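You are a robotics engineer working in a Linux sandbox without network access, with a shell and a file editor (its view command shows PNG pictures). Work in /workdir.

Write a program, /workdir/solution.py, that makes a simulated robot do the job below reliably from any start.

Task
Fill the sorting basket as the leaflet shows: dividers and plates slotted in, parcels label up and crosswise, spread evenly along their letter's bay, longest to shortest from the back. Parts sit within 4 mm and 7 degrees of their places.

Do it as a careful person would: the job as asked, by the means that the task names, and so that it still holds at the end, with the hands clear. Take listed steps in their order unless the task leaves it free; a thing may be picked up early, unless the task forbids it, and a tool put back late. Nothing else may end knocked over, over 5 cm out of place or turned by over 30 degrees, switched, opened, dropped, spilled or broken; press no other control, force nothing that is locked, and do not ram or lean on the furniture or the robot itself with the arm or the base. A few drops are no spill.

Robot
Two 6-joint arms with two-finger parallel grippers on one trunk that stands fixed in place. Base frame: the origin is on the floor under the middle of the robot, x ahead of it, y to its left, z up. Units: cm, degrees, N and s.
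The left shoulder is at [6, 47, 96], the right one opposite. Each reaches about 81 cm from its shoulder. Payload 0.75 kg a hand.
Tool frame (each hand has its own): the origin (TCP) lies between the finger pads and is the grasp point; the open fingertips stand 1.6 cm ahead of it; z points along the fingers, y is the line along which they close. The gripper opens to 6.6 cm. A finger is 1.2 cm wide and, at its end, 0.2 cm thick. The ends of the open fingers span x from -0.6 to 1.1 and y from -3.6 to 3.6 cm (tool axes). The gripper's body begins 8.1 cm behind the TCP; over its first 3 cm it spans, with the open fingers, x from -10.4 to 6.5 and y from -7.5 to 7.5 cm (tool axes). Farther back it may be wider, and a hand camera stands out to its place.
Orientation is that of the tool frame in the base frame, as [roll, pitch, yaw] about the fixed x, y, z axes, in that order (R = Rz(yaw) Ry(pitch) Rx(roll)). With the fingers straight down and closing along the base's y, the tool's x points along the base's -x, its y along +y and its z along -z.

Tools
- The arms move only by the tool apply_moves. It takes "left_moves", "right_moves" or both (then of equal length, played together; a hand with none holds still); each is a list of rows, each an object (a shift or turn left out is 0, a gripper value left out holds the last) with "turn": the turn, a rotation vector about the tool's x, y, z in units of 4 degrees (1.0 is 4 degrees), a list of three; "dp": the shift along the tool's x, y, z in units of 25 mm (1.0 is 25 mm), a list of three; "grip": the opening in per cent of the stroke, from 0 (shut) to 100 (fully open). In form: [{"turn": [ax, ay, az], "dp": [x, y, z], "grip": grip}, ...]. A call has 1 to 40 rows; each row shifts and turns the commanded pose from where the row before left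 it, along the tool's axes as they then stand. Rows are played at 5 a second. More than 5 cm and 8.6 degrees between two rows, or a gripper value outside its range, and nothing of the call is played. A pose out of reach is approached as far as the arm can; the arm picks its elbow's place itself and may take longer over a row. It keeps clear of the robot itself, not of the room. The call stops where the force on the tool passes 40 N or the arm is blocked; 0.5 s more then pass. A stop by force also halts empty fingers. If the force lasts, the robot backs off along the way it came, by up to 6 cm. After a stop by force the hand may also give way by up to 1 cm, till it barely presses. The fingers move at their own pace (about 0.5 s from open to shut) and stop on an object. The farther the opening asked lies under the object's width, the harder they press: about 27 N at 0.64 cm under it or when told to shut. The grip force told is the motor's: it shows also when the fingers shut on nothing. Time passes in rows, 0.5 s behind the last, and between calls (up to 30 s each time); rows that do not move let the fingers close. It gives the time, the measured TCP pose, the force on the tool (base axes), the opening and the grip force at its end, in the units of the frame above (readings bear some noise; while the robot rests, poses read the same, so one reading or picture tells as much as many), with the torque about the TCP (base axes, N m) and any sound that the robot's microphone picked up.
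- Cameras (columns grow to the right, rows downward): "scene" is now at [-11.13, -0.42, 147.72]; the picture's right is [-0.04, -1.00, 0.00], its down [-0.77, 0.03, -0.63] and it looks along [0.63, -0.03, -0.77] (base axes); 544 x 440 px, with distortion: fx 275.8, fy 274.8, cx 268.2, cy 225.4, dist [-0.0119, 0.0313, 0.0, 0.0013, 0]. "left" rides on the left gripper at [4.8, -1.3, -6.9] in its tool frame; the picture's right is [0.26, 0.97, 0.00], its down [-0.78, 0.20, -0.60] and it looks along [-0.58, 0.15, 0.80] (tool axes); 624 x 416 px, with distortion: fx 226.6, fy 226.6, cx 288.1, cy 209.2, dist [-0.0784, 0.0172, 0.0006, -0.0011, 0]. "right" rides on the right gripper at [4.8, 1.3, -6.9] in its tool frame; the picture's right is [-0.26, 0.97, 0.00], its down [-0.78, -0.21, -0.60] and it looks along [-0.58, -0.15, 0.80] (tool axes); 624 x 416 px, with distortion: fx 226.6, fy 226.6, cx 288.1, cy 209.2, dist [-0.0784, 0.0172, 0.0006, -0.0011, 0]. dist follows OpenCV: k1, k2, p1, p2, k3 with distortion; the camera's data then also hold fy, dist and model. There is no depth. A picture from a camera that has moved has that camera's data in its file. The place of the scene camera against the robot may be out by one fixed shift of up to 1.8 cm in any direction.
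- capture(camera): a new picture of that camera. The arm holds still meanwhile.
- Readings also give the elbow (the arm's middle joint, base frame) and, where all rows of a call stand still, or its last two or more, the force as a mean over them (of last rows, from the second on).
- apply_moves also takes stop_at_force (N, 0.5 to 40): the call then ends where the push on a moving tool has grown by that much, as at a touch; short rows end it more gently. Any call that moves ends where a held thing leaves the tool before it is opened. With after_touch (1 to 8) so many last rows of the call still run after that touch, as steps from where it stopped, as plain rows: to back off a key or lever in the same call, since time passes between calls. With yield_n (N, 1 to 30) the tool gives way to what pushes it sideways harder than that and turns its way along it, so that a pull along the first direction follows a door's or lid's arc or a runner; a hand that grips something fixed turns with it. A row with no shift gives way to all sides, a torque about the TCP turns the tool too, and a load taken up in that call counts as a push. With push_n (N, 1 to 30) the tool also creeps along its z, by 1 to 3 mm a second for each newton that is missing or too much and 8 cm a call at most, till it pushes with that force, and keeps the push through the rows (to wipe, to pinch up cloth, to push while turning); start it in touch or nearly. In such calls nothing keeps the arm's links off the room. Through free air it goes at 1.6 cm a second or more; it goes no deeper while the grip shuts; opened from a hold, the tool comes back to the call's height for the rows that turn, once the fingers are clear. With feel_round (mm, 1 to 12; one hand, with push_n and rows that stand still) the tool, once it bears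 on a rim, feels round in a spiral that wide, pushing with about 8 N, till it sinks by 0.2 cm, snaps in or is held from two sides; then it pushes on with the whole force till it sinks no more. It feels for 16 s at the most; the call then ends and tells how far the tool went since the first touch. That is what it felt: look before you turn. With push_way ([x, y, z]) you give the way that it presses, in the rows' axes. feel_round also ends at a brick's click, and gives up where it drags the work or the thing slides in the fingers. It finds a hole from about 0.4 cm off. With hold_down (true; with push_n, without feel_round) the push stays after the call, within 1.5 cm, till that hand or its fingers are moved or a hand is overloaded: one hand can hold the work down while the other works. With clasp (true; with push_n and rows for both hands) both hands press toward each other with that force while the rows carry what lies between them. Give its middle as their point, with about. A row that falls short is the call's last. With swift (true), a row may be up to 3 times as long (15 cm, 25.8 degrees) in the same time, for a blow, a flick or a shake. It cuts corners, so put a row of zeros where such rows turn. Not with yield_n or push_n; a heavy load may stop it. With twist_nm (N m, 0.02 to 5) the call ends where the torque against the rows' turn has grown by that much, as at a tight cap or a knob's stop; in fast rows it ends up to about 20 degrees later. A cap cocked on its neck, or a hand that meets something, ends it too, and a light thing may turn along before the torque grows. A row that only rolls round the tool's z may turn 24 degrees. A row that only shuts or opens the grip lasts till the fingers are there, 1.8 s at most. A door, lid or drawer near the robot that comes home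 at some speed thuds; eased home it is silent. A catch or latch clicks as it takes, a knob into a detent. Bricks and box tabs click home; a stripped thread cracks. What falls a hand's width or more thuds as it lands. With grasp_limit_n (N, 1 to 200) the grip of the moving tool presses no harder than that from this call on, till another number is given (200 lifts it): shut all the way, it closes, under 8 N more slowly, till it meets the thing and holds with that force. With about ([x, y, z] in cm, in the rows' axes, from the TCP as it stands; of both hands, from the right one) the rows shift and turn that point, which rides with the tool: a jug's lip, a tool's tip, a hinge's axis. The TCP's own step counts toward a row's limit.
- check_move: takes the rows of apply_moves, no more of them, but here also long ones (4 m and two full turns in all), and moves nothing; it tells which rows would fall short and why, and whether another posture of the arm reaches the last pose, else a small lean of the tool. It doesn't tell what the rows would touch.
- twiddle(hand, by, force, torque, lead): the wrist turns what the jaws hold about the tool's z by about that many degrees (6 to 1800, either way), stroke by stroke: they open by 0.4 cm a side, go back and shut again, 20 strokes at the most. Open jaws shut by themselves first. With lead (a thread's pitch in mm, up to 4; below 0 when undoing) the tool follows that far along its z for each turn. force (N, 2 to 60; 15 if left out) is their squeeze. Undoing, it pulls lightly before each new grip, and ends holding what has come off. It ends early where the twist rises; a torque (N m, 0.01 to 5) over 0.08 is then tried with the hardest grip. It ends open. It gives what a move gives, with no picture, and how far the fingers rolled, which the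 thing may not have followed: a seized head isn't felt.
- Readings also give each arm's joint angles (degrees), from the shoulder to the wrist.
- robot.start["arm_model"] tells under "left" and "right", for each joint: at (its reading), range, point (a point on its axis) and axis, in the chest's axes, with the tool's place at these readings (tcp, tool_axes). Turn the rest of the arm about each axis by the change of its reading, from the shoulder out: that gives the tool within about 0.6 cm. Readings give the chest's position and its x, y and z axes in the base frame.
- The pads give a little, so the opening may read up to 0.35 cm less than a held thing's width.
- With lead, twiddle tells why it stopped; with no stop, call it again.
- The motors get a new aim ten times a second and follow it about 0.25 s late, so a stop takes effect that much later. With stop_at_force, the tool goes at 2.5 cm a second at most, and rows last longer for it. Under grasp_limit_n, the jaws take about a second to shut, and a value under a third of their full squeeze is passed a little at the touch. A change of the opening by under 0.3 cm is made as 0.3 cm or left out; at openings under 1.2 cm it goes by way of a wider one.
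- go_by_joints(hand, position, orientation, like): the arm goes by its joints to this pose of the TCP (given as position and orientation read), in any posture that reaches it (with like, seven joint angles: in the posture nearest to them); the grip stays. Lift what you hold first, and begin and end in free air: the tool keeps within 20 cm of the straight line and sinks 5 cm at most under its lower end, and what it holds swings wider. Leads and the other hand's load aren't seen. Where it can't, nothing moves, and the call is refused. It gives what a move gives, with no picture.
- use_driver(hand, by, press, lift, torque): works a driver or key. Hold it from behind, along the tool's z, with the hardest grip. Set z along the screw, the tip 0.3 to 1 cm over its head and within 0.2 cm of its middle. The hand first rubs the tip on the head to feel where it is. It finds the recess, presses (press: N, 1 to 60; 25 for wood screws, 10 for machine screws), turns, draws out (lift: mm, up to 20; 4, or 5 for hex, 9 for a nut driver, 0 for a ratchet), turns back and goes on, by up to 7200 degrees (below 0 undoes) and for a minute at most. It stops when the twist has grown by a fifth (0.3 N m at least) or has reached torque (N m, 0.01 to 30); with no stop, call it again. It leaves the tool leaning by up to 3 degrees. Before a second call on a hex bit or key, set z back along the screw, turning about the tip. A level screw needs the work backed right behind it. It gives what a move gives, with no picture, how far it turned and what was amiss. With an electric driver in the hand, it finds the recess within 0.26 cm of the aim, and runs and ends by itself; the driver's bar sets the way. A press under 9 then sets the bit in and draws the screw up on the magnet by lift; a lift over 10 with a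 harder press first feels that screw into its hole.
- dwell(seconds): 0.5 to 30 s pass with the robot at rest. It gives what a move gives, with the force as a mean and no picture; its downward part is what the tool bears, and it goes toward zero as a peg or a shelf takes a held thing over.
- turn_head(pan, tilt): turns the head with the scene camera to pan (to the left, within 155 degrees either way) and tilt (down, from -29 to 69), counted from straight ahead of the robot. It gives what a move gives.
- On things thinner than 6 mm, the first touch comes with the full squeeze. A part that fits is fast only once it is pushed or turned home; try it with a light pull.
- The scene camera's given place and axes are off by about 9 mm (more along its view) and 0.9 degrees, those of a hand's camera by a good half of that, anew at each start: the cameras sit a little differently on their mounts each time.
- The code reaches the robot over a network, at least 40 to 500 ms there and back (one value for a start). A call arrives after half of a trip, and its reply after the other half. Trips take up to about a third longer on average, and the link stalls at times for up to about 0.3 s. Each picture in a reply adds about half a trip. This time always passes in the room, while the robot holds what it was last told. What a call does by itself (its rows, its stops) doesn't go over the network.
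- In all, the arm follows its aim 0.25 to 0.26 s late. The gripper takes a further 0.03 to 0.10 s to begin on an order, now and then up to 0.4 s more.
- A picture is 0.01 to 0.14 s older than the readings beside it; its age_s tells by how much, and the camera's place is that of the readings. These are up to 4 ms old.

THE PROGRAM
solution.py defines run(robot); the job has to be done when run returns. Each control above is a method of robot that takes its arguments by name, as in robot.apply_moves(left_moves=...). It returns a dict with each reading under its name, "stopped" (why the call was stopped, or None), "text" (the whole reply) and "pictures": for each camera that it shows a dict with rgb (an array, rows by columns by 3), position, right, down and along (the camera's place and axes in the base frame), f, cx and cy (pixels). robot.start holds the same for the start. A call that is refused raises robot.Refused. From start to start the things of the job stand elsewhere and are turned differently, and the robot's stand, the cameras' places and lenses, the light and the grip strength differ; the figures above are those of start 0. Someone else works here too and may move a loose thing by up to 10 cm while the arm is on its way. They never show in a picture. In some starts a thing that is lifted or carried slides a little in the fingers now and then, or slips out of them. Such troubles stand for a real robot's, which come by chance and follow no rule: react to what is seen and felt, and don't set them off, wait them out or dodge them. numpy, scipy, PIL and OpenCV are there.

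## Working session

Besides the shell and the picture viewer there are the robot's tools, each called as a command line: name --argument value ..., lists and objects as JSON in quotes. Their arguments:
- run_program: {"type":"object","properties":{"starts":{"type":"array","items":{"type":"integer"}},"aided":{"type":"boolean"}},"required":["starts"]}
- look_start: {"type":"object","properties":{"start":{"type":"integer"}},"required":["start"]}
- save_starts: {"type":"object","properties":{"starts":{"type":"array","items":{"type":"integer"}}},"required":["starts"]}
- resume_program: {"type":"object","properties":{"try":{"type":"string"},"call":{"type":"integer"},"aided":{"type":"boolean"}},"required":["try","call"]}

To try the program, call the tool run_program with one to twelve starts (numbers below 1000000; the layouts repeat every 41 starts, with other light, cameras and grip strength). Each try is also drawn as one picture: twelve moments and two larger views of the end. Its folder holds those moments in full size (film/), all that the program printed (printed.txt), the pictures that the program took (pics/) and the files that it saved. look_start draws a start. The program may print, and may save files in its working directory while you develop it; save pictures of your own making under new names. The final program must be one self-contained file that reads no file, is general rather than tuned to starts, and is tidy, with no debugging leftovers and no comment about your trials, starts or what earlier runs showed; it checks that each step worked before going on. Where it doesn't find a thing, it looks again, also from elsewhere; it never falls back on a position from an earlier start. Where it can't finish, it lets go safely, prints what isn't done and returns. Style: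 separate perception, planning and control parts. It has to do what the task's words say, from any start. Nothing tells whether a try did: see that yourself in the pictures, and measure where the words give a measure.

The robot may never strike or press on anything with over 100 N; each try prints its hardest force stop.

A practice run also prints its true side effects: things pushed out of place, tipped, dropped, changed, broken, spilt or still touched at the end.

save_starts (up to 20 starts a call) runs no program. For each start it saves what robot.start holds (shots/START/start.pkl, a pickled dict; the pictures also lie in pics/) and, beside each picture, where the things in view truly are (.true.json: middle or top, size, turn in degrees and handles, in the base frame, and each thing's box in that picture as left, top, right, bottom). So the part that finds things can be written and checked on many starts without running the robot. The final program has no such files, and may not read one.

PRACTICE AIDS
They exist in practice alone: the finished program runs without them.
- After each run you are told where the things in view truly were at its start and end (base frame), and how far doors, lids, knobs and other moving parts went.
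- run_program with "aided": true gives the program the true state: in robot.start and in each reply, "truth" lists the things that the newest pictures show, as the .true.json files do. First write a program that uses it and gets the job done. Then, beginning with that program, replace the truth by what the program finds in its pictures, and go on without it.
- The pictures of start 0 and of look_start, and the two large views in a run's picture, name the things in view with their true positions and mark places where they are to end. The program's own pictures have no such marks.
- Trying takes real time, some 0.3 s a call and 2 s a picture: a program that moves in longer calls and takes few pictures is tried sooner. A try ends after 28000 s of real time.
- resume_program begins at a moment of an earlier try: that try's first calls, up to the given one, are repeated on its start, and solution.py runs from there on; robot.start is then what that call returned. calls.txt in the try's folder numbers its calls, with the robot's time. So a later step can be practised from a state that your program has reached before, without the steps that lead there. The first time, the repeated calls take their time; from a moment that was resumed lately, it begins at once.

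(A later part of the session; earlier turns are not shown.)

run_program --starts '[6,17,23,27,29,34]' --aided true

```text
start 6: the program ran to its end; ended at 592 s after 243 calls; force stops 0; side effects: none; picture: runs/026_start6/film.png
truly, at the start (base frame, cm): basket divider middle [50.0, -40.0, 79.7], turned -90.0 degrees; basket divider middle [50.0, -45.2, 79.7], turned -90.0 degrees; blue letter plate middle [55.0, -31.5, 78.5], turned -90.0 degrees; green letter plate middle [64.0, -31.5, 78.5], turned -90.0 degrees; yellow letter plate middle [59.5, -31.5, 78.5], turned -90.0 degrees; thick parcel middle [53.1, 35.7, 77.8], turned -73.0 degrees; flat parcel middle [45.5, -32.0, 76.7], turned -98.0 degrees; roll parcel middle [36.5, 22.5, 77.0], turned -78.0 degrees; tiny parcel middle [63.0, 22.0, 76.7], turned -100.0 degrees; long parcel middle [36.5, 33.5, 77.3], turned -95.0 degrees; short parcel middle [54.8, 24.2, 77.1], turned -72.0 degrees; slim parcel middle [45.7, 33.0, 76.8], turned 69.0 degrees; wide parcel middle [36.5, -32.0, 77.1], turned -83.0 degrees; square parcel middle [45.3, 23.5, 77.4], turned -94.0 degrees; stubby parcel middle [63.2, 34.0, 77.2], turned -75.0 degrees; sorting basket middle [51.2, -4.0, 82.2], turned -90.0 degrees
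truly, at the end (base frame, cm): basket divider middle [49.7, -40.0, 79.7], turned -90.0 degrees; basket divider middle [49.9, -45.2, 79.7], turned -90.0 degrees; blue letter plate middle [54.7, -31.0, 79.0], turned -92.0 degrees; green letter plate middle [66.2, -31.5, 78.1], turned -90.0 degrees; thick parcel middle [53.1, 35.7, 77.8], turned -73.0 degrees; flat parcel middle [45.5, -32.0, 76.7], turned -98.0 degrees; roll parcel middle [36.5, 22.5, 77.0], turned -78.0 degrees; tiny parcel middle [63.0, 22.0, 76.7], turned -100.0 degrees; long parcel middle [36.5, 33.5, 77.3], turned -95.0 degrees; short parcel middle [54.8, 24.2, 77.1], turned -72.0 degrees; slim parcel middle [45.7, 33.0, 76.8], turned 69.0 degrees; wide parcel middle [36.5, -32.0, 77.1], turned -83.0 degrees; square parcel middle [45.3, 23.5, 77.4], turned -94.0 degrees; stubby parcel middle [63.2, 34.0, 77.2], turned -75.0 degrees
truly, parts that move: right drawer of the table slides from 0 (shut) to 310 (open) mm: 0 at the start, 0 to 0 on the way, 0 at the end; left drawer of the table slides from 0 (shut) to 310 (open) mm: 0 at the start, 0 to 0 on the way, 0 at the end
trouble: dropped on purpose
trouble: dropped on purpose
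trouble: dropped on purpose
trouble: dropped on purpose
trouble: dropped on purpose

start 17: the program ran to its end; ended at 578 s after 233 calls; force stops 0; side effects: none; picture: runs/026_start17/film.png
truly, at the start (base frame, cm): basket divider middle [45.0, -40.0, 79.7], turned -90.0 degrees; basket divider middle [45.0, -45.2, 79.7], turned -90.0 degrees; blue letter plate middle [50.0, -31.5, 78.5], turned -90.0 degrees; green letter plate middle [59.0, -31.5, 78.5], turned -90.0 degrees; yellow letter plate middle [54.5, -31.5, 78.5], turned -90.0 degrees; thick parcel middle [49.0, 33.5, 77.8], turned -84.0 degrees; flat parcel middle [40.5, -32.0, 76.7], turned -98.0 degrees; roll parcel middle [31.5, 22.5, 77.0], turned -78.0 degrees; tiny parcel middle [55.6, 21.8, 76.7], turned -154.0 degrees; long parcel middle [31.5, 33.5, 77.3], turned -95.0 degrees; short parcel middle [49.2, 22.8, 77.1], turned -86.0 degrees; slim parcel middle [41.0, 31.6, 76.8], turned -170.0 degrees; wide parcel middle [31.5, -32.0, 77.1], turned -83.0 degrees; square parcel middle [40.3, 23.5, 77.4], turned -94.0 degrees; stubby parcel middle [58.2, 34.0, 77.2], turned -75.0 degrees; sorting basket middle [46.2, -4.0, 82.2], turned -90.0 degrees
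truly, at the end (base frame, cm): basket divider middle [44.5, -40.0, 79.7], turned -90.0 degrees; basket divider middle [44.9, -45.2, 79.7], turned -90.0 degrees; blue letter plate middle [52.2, -31.4, 78.0], turned -90.0 degrees; green letter plate middle [59.0, -31.5, 78.5], turned -89.0 degrees; yellow letter plate middle [55.0, -31.5, 78.9], turned -90.0 degrees; thick parcel middle [49.0, 33.5, 77.8], turned -84.0 degrees; flat parcel middle [40.5, -32.0, 76.7], turned -98.0 degrees; roll parcel middle [31.5, 22.5, 77.0], turned -78.0 degrees; tiny parcel middle [55.6, 21.8, 76.7], turned -154.0 degrees; long parcel middle [31.5, 33.5, 77.3], turned -95.0 degrees; short parcel middle [49.2, 22.8, 77.1], turned -86.0 degrees; slim parcel middle [41.0, 31.6, 76.8], turned -170.0 degrees; wide parcel middle [31.5, -32.0, 77.1], turned -83.0 degrees; square parcel middle [40.3, 23.5, 77.4], turned -94.0 degrees; stubby parcel middle [58.2, 34.0, 77.2], turned -75.0 degrees
truly, parts that move: right drawer of the table slides from 0 (shut) to 310 (open) mm: 0 at the start, 0 to 0 on the way, 0 at the end; left drawer of the table slides from 0 (shut) to 310 (open) mm: 0 at the start, 0 to 0 on the way, 0 at the end
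trouble: dropped on purpose
trouble: dropped on purpose
trouble: dropped on purpose
trouble: the fingers missed the plate C
trouble: dropped on purpose

start 23: the program ran to its end; ended at 550 s after 255 calls; force stops 3, the hardest at 44 N; side effects: none; picture: runs/026_start23/film.png
truly, at the start (base frame, cm): basket divider middle [50.0, -35.0, 79.7], turned -90.0 degrees; basket divider middle [50.0, -40.2, 79.7], turned -90.0 degrees; blue letter plate middle [55.0, -26.5, 78.5], turned -90.0 degrees; green letter plate middle [64.0, -26.5, 78.5], turned -90.0 degrees; yellow letter plate middle [59.5, -26.5, 78.5], turned -90.0 degrees; thick parcel middle [54.0, 38.5, 77.8], turned -84.0 degrees; flat parcel middle [45.5, -27.0, 76.7], turned -98.0 degrees; roll parcel middle [36.5, 27.5, 77.0], turned -78.0 degrees; tiny parcel middle [61.4, 31.0, 76.7], turned 76.0 degrees; long parcel middle [36.5, 38.5, 77.3], turned -95.0 degrees; short parcel middle [54.2, 27.8, 77.1], turned -86.0 degrees; slim parcel middle [45.2, 39.5, 76.8], turned -104.0 degrees; wide parcel middle [36.5, -27.0, 77.1], turned -83.0 degrees; square parcel middle [45.3, 28.5, 77.4], turned -94.0 degrees; stubby parcel middle [63.2, 39.0, 77.2], turned -75.0 degrees; right drawer of the table middle [49.8, -29.0, 65.5], slid to 0.0 (shut 0.0, open 31.0)
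truly, at the end (base frame, cm): basket divider middle [49.6, -35.0, 79.7], turned -90.0 degrees; basket divider middle [49.6, -39.9, 79.7], turned -90.0 degrees; blue letter plate middle [54.7, -26.5, 78.6], turned -90.0 degrees; green letter plate middle [60.6, -30.9, 76.8], turned -16.0 degrees; yellow letter plate middle [57.3, -26.6, 78.1], turned -90.0 degrees; thick parcel middle [54.0, 38.5, 77.8], turned -84.0 degrees; flat parcel middle [45.5, -27.0, 76.7], turned -98.0 degrees; roll parcel middle [36.5, 27.5, 77.0], turned -78.0 degrees; tiny parcel middle [61.4, 31.0, 76.7], turned 76.0 degrees; long parcel middle [36.5, 38.5, 77.3], turned -95.0 degrees; short parcel middle [54.2, 27.8, 77.1], turned -86.0 degrees; slim parcel middle [45.2, 39.5, 76.8], turned -104.0 degrees; wide parcel middle [36.5, -27.0, 77.1], turned -83.0 degrees; square parcel middle [45.3, 28.5, 77.4], turned -94.0 degrees; stubby parcel middle [63.2, 39.0, 77.2], turned -75.0 degrees
truly, parts that move: right drawer of the table slides from 0 (shut) to 310 (open) mm: 0 at the start, 0 to 0 on the way, 0 at the end; left drawer of the table slides from 0 (shut) to 310 (open) mm: 0 at the start, 0 to 0 on the way, 0 at the end
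trouble: dropped on purpose
trouble: dropped on purpose
trouble: a move was stopped: stopped in row 6 (right hand): the force on the tool passed its limit at 44 N (the readings are from after the stop); the commanded pose is now the measured one
trouble: a move was stopped: stopped in row 8 (right hand): the force on the tool passed its limit at 42 N (the readings are from after the stop); the commanded pose is now the measured one
trouble: a move was stopped: stopped in row 7 (right hand): the force on the tool passed its limit at 44 N (the readings are from after the stop); the commanded pose is now the measured one
trouble: dropped on purpose
trouble: dropped on purpose

start 27: the program ran to its end; ended at 511 s after 236 calls; force stops 0; side effects: none; picture: runs/026_start27/film.png
truly, at the start (base frame, cm): basket divider middle [40.0, -50.0, 79.7], turned -90.0 degrees; basket divider middle [40.0, -55.2, 79.7], turned -90.0 degrees; blue letter plate middle [45.0, -41.5, 78.5], turned -90.0 degrees; green letter plate middle [54.0, -41.5, 78.5], turned -90.0 degrees; yellow letter plate middle [49.5, -41.5, 78.5], turned -90.0 degrees; thick parcel middle [43.5, 24.4, 77.8], turned 50.0 degrees; flat parcel middle [35.5, -42.0, 76.7], turned -98.0 degrees; roll parcel middle [26.5, 12.5, 77.0], turned -78.0 degrees; tiny parcel middle [53.0, 12.0, 76.7], turned -100.0 degrees; long parcel middle [26.5, 23.5, 77.3], turned -95.0 degrees; short parcel middle [46.7, 12.8, 77.1], turned -73.0 degrees; slim parcel middle [34.4, 21.9, 76.8], turned -7.0 degrees; wide parcel middle [26.5, -42.0, 77.1], turned -83.0 degrees; square parcel middle [35.3, 13.5, 77.4], turned -94.0 degrees; stubby parcel middle [53.2, 24.0, 77.2], turned -75.0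 degrees; sorting basket middle [41.2, -14.0, 82.2], turned -90.0 degrees
truly, at the end (base frame, cm): basket divider middle [40.1, -50.0, 79.7], turned -90.0 degrees; basket divider middle [40.1, -55.2, 79.7], turned -90.0 degrees; blue letter plate middle [47.8, -45.5, 76.8], turned -160.0 degrees; green letter plate middle [56.2, -41.6, 78.1], turned -90.0 degrees; yellow letter plate middle [47.7, -41.8, 77.7], turned -33.0 degrees; thick parcel middle [43.5, 24.4, 77.8], turned 50.0 degrees; flat parcel middle [35.5, -42.0, 76.7], turned -98.0 degrees; roll parcel middle [26.5, 12.5, 77.0], turned -78.0 degrees; tiny parcel middle [53.0, 12.0, 76.7], turned -100.0 degrees; long parcel middle [26.5, 23.5, 77.3], turned -95.0 degrees; short parcel middle [46.7, 12.8, 77.1], turned -73.0 degrees; slim parcel middle [34.4, 21.9, 76.8], turned -8.0 degrees; wide parcel middle [26.5, -42.0, 77.1], turned -83.0 degrees; square parcel middle [35.3, 13.5, 77.4], turned -94.0 degrees; stubby parcel middle [53.2, 24.0, 77.2], turned -75.0 degrees; sorting basket middle [40.0, -12.0, 82.2], turned -91.0 degrees
trouble: dropped on purpose
trouble: dropped on purpose
trouble: dropped on purpose
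trouble: dropped on purpose
trouble: dropped on purpose

start 29: the program ran to its end; ended at 520 s after 239 calls; force stops 0; side effects: none; picture: runs/026_start29/film.png
truly, at the start (base frame, cm): basket divider middle [55.0, -45.0, 79.7], turned -90.0 degrees; basket divider middle [55.0, -50.2, 79.7], turned -90.0 degrees; blue letter plate middle [60.0, -36.5, 78.5], turned -90.0 degrees; green letter plate middle [69.0, -36.5, 78.5], turned -90.0 degrees; yellow letter plate middle [64.5, -36.5, 78.5], turned -90.0 degrees; thick parcel middle [59.0, 28.5, 77.8], turned -84.0 degrees; flat parcel middle [50.5, -37.0, 76.7], turned -98.0 degrees; roll parcel middle [44.0, 16.1, 77.0], turned -101.0 degrees; tiny parcel middle [68.0, 17.0, 76.7], turned -100.0 degrees; long parcel middle [41.5, 28.5, 77.3], turned -95.0 degrees; short parcel middle [57.9, 16.1, 77.1], turned 179.0 degrees; slim parcel middle [50.2, 29.5, 76.8], turned -104.0 degrees; wide parcel middle [38.1, -37.0, 77.1], turned 87.0 degrees; square parcel middle [50.3, 18.5, 77.4], turned -94.0 degrees; stubby parcel middle [68.2, 29.0, 77.2], turned -75.0 degrees; sorting basket middle [56.2, -9.0, 82.2], turned -90.0 degrees
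truly, at the end (base frame, cm): basket divider middle [54.9, -45.0, 79.7], turned -90.0 degrees; basket divider middle [54.9, -50.3, 79.7], turned -90.0 degrees; blue letter plate middle [59.4, -36.5, 79.7], turned -90.0 degrees; green letter plate middle [68.4, -36.6, 79.7], turned -90.0 degrees; yellow letter plate middle [64.5, -36.5, 78.5], turned -89.0 degrees; thick parcel middle [59.0, 28.5, 77.8], turned -84.0 degrees; flat parcel middle [50.5, -37.0, 76.7], turned -98.0 degrees; roll parcel middle [44.0, 16.1, 77.0], turned -101.0 degrees; tiny parcel middle [68.0, 17.0, 76.7], turned -100.0 degrees; long parcel middle [41.5, 28.5, 77.3], turned -95.0 degrees; short parcel middle [57.9, 16.1, 77.1], turned 179.0 degrees; slim parcel middle [50.2, 29.5, 76.8], turned -104.0 degrees; wide parcel middle [38.1, -37.0, 77.1], turned 87.0 degrees; square parcel middle [50.3, 18.5, 77.4], turned -94.0 degrees; stubby parcel middle [68.2, 29.0, 77.2], turned -75.0 degrees
truly, parts that move: right drawer of the table slides from 0 (shut) to 310 (open) mm: 0 at the start, 0 to 0 on the way, 0 at the end; left drawer of the table slides from 0 (shut) to 310 (open) mm: 0 at the start, 0 to 0 on the way, 0 at the end
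trouble: dropped on purpose
trouble: dropped on purpose
trouble: dropped on purpose
trouble: dropped on purpose
trouble: dropped on purpose

start 34: the program ran to its end; ended at 613 s after 245 calls; force stops 0; side effects: none; picture: runs/026_start34/film.png
truly, at the start (base frame, cm): basket divider middle [45.0, -30.0, 79.7], turned -90.0 degrees; basket divider middle [45.0, -35.2, 79.7], turned -90.0 degrees; blue letter plate middle [50.0, -21.5, 78.5], turned -90.0 degrees; green letter plate middle [59.0, -21.5, 78.5], turned -90.0 degrees; yellow letter plate middle [54.5, -21.5, 78.5], turned -90.0 degrees; thick parcel middle [49.0, 43.5, 77.8], turned -84.0 degrees; flat parcel middle [40.5, -22.0, 76.7], turned -98.0 degrees; roll parcel middle [31.5, 32.5, 77.0], turned -78.0 degrees; tiny parcel middle [58.0, 32.0, 76.7], turned -100.0 degrees; long parcel middle [31.5, 43.5, 77.3], turned -95.0 degrees; short parcel middle [49.2, 32.8, 77.1], turned -86.0 degrees; slim parcel middle [42.7, 42.3, 76.8], turned 90.0 degrees; wide parcel middle [31.5, -22.0, 77.1], turned -83.0 degrees; square parcel middle [40.3, 33.5, 77.4], turned -94.0 degrees; stubby parcel middle [58.2, 44.0, 77.2], turned -75.0 degrees; sorting basket middle [46.2, 6.0, 82.2], turned -90.0 degrees
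truly, at the end (base frame, cm): basket divider middle [44.8, -30.0, 79.7], turned -90.0 degrees; basket divider middle [45.2, -35.2, 79.7], turned -90.0 degrees; blue letter plate middle [52.4, -21.5, 77.2], turned -90.0 degrees; green letter plate middle [59.0, -21.5, 78.5], turned -90.0 degrees; yellow letter plate middle [55.2, -24.8, 77.0], turned -51.0 degrees; thick parcel middle [49.0, 43.5, 77.8], turned -84.0 degrees; flat parcel middle [40.5, -22.0, 76.7], turned -98.0 degrees; roll parcel middle [31.5, 32.5, 77.0], turned -78.0 degrees; tiny parcel middle [58.0, 32.0, 76.7], turned -100.0 degrees; long parcel middle [31.5, 43.5, 77.3], turned -95.0 degrees; short parcel middle [49.2, 32.8, 77.1], turned -86.0 degrees; slim parcel middle [42.7, 42.3, 76.8], turned 90.0 degrees; wide parcel middle [31.5, -22.0, 77.1], turned -83.0 degrees; square parcel middle [40.3, 33.5, 77.4], turned -94.0 degrees; stubby parcel middle [58.2, 44.0, 77.2], turned -75.0 degrees
truly, parts that move: right drawer of the table slides from 0 (shut) to 310 (open) mm: 0 at the start, 0 to 0 on the way, 0 at the end; left drawer of the table slides from 0 (shut) to 310 (open) mm: 0 at the start, 0 to 0 on the way, 0 at the end
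trouble: dropped on purpose
trouble: dropped on purpose
trouble: dropped on purpose
trouble: dropped on purpose
trouble: dropped on purpose
```

```bash
cd /workdir; wc -l src/*.py; ls runs | tail -20
```

```text
   134 src/10_geometry.py
   148 src/20_robot.py
   136 src/30_kit.py
   111 src/35_world.py
   191 src/40_views.py
   247 src/42_basket.py
   322 src/44_parts.py
    75 src/50_routes.py
   392 src/52_grips.py
   120 src/54_basket_plans.py
   185 src/60_arm.py
    96 src/62_rig.py
   225 src/63_eyes.py
   260 src/64_handling.py
   162 src/70_job.py
  2804 total
024_start1
024_start13
024_start16
024_start21
024_start3
024_start5
024_start8
024_start9
025_start1
025_start11
025_start14
025_start21
025_start5
025_start8
026_start17
026_start23
026_start27
026_start29
026_start34
026_start6
```

```bash
cd /workdir; cat dev/drop.py; cat dev/e12.py 2>/dev/null; for s in 6 17 23 27 29 34; do echo "== $s"; grep -E "DROPPED|FALLEN v0|found" runs/026_start$s/log.txt | cut -c1-220; done
```

```text
# ---- dev: drop a part on purpose during its lift
def arm_drops(J,S,heights):
    """heights: part -> list of heights"""
    rig=J.rig;pick=Handler.pick
    def dropping(self,part,reach):
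        if not heights.get(part): return pick(self,part,reach)
        pick_draw=Arm.draw_up
        def draw(arm,h):
            Arm.draw_up=pick_draw;start=arm.tool;H=heights[part].pop(0);ok=pick_draw(arm,min(h,H))
            arm.line(shift(-.17*max(H-{'parcel':2,'plate':4,'divider':8}[part.kind],0),0,H)@start,1.5)
            arm.grip(arm.opening+.5);LOG('  DROPPED',part.name,'%.1f'%H)
            arm.line(shift(z=2)@arm.tool,1.5)
            raise Trouble('dropped on purpose')
        Arm.draw_up=draw
        try: return pick(self,part,reach)
        finally: Arm.draw_up=pick_draw
    Handler.pick=dropping
def seed_of(S): return int(abs(S.start['left_position'][0])*1000+abs(S.start['right_position'][1])*77)

# ---- dev: drop a part on purpose during its lift
def arm_drops(J,S,heights):
    """heights: part -> list of heights"""
    rig=J.rig;pick=Handler.pick
    def dropping(self,part,reach):
        if not heights.get(part): return pick(self,part,reach)
        pick_draw=Arm.draw_up
        def draw(arm,h):
            Arm.draw_up=pick_draw;start=arm.tool;H=heights[part].pop(0);ok=pick_draw(arm,min(h,H))
            arm.line(shift(-.17*max(H-{'parcel':2,'plate':4,'divider':8}[part.kind],0),0,H)@start,1.5)
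            arm.grip(arm.opening+.5);LOG('  DROPPED',part.name,'%.1f'%H)
            arm.line(shift(z=2)@arm.tool,1.5)
            raise Trouble('dropped on purpose')
        Arm.draw_up=draw
        try: return pick(self,part,reach)
        finally: Arm.draw_up=pick_draw
    Handler.pick=dropping
def seed_of(S): return int(abs(S.start['left_position'][0])*1000+abs(S.start['right_position'][1])*77)
def experiment(J,S):
    LIMIT[0]=2400;rng=np.random.default_rng(seed_of(S))
    any(J.attempt(J.prepare) for _ in range(3))
    H={p:[rng.uniform(3,9)] for p in PLATES};H.update({p:[rng.uniform(3,12)] for p in DIVIDERS})
    arm_drops(J,S,H);w=J.world
    J.attempt(J.bring_basket_near)
    order=PLATES+DIVIDERS if rng.random()<.5 else DIVIDERS+PLATES
    for p in order:
        if p not in w.poses: continue
        LOG(p.name)
        for _ in range(3):
            if H[p] and p in w.poses:
                def go():
                    ob=Obstacles(w,p);A=PickAccess(ob,'right',p,w.poses[p],grips_of(p));r,c=Planner(w,p,w.target(p)).from_rest(w.poses[p])
                    n=A.charged().possible(1)
                    if r or len(n): J.handler.pick(p,r or A.reach(n[0]))
                J.attempt(go)
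        if H[p]: continue
        near=w.last_seen[p];spot=np.r_[near[:2],w.ground(near)+3];views=[];S.tag='fallen '+p.name
        for _ in range(4):
            v=J.eyes.look_at(spot,earlier=views);views+=[v] if v else []
        t=truth_for(S,p,shift(*near));LOG('  FALLEN v%d'%(S.n-1),p.name,'from',near,'truth',t)
        try:
            find_parts([Zone(views[:3],spot,12.0)],[p],w)
            LOG('   found',p in w.poses and to_vector(w.poses[p]),p in w.poses and truth_error(S,p,w.poses[p],False))
        except Exception: LOG(traceback.format_exc()[-500:])
    J.attempt(J.rig.park,*HANDS)
== 6
  DROPPED left divider 11.2
   found [ 49.23 -40.09  79.71   0.     0.01  -0.02] truth-est [-0.08  0.   -0.01] yaw -0 tilt 0 (est tilt 0)
  DROPPED right divider 7.1
   found [ 49.29 -45.28  79.71  -0.03   0.02  -0.07] truth-est [ 0.06  0.   -0.01] yaw 0 tilt 0 (est tilt 0)
  DROPPED plate A 4.2
   found [ 54.46 -30.63  78.55   0.    -0.02 -90.28] truth-est [ 0.   -0.46  0.45] yaw 0 tilt 16 (est tilt 0)
  DROPPED plate C 8.2
   found False False
  DROPPED plate B 5.8
   found False False
== 17
  DROPPED left divider 10.5
   found [ 43.22 -39.79  79.71   0.    -0.07   0.15] truth-est [ 0.84 -0.01 -0.01] yaw -0 tilt 0 (est tilt 0)
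  DROPPED right divider 4.0
   found [ 44.55 -45.06  79.7    0.01  -0.04   0.25] truth-est [-0.08  0.06 -0.  ] yaw -0 tilt 0 (est tilt 0)
  DROPPED plate A 7.9
   found False False
  DROPPED plate B 4.1
   found [ 58.56 -31.36  78.56  -0.    -0.   -89.31] truth-est [-0.01  0.07 -0.06] yaw 0 tilt 0 (est tilt 0)
== 23
  DROPPED left divider 5.6
   found False False
  DROPPED right divider 10.5
   found False False
  DROPPED plate C 4.1
   found False False
  DROPPED plate B 7.9
   found False False
== 27
  DROPPED left divider 7.5
   found [ 40.72 -49.68  79.71   0.    -0.01  -0.25] truth-est [-0.3  -0.22 -0.01] yaw 0 tilt 0 (est tilt 0)
  DROPPED right divider 6.2
   found [ 40.81 -55.18  79.72   0.     0.07  -0.22] truth-est [-0.38  0.08 -0.02] yaw 0 tilt 0 (est tilt 0)
  DROPPED plate A 6.2
   found False False
  DROPPED plate C 6.0
   found False False
  DROPPED plate B 5.9
   found False False
== 29
  DROPPED plate A 8.1
   found [ 59.56 -36.53  78.55  -0.     0.   -90.4 ] truth-est [-0.   -0.02  1.15] yaw 0 tilt 0 (est tilt 0)
  DROPPED plate C 6.0
   found [ 64.75 -36.51  78.55   0.     0.02 -87.38] truth-est [-0.09 -0.04  0.05] yaw -2 tilt 0 (est tilt 0)
  DROPPED plate B 8.0
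   found [ 68.77 -36.7   78.55  -0.01   0.02 -90.95] truth-est [-0.21  0.05  1.25] yaw 1 tilt 0 (est tilt 0)
  DROPPED left divider 4.7
   found [ 52.64 -45.03  79.71   0.    -0.01  -0.18] truth-est [ 2.42 -0.02 -0.01] yaw 0 tilt 0 (est tilt 0)
  DROPPED right divider 5.5
   found [ 56.04 -50.3   79.71  -0.01  -0.05   0.16] truth-est [-0.97 -0.05 -0.01] yaw -0 tilt 0 (est tilt 0)
== 34
  DROPPED left divider 3.9
   found [ 44.67 -30.5   79.72   0.03  -0.03   0.18] truth-est [ 0.2   0.12 -0.02] yaw -0 tilt 0 (est tilt 0)
  DROPPED right divider 3.9
   found [ 45.43 -35.6   79.7    0.01  -0.01  -0.07] truth-est [-0.17  0.02 -0.  ] yaw -0 tilt 0 (est tilt 0)
  DROPPED plate A 7.9
   found False False
  DROPPED plate C 3.7
   found False False
  DROPPED plate B 3.4
   found [ 59.09 -21.91  78.56   0.     0.01 -90.44] truth-est [-0.01  0.01 -0.06] yaw 0 tilt 0 (est tilt 0)
```

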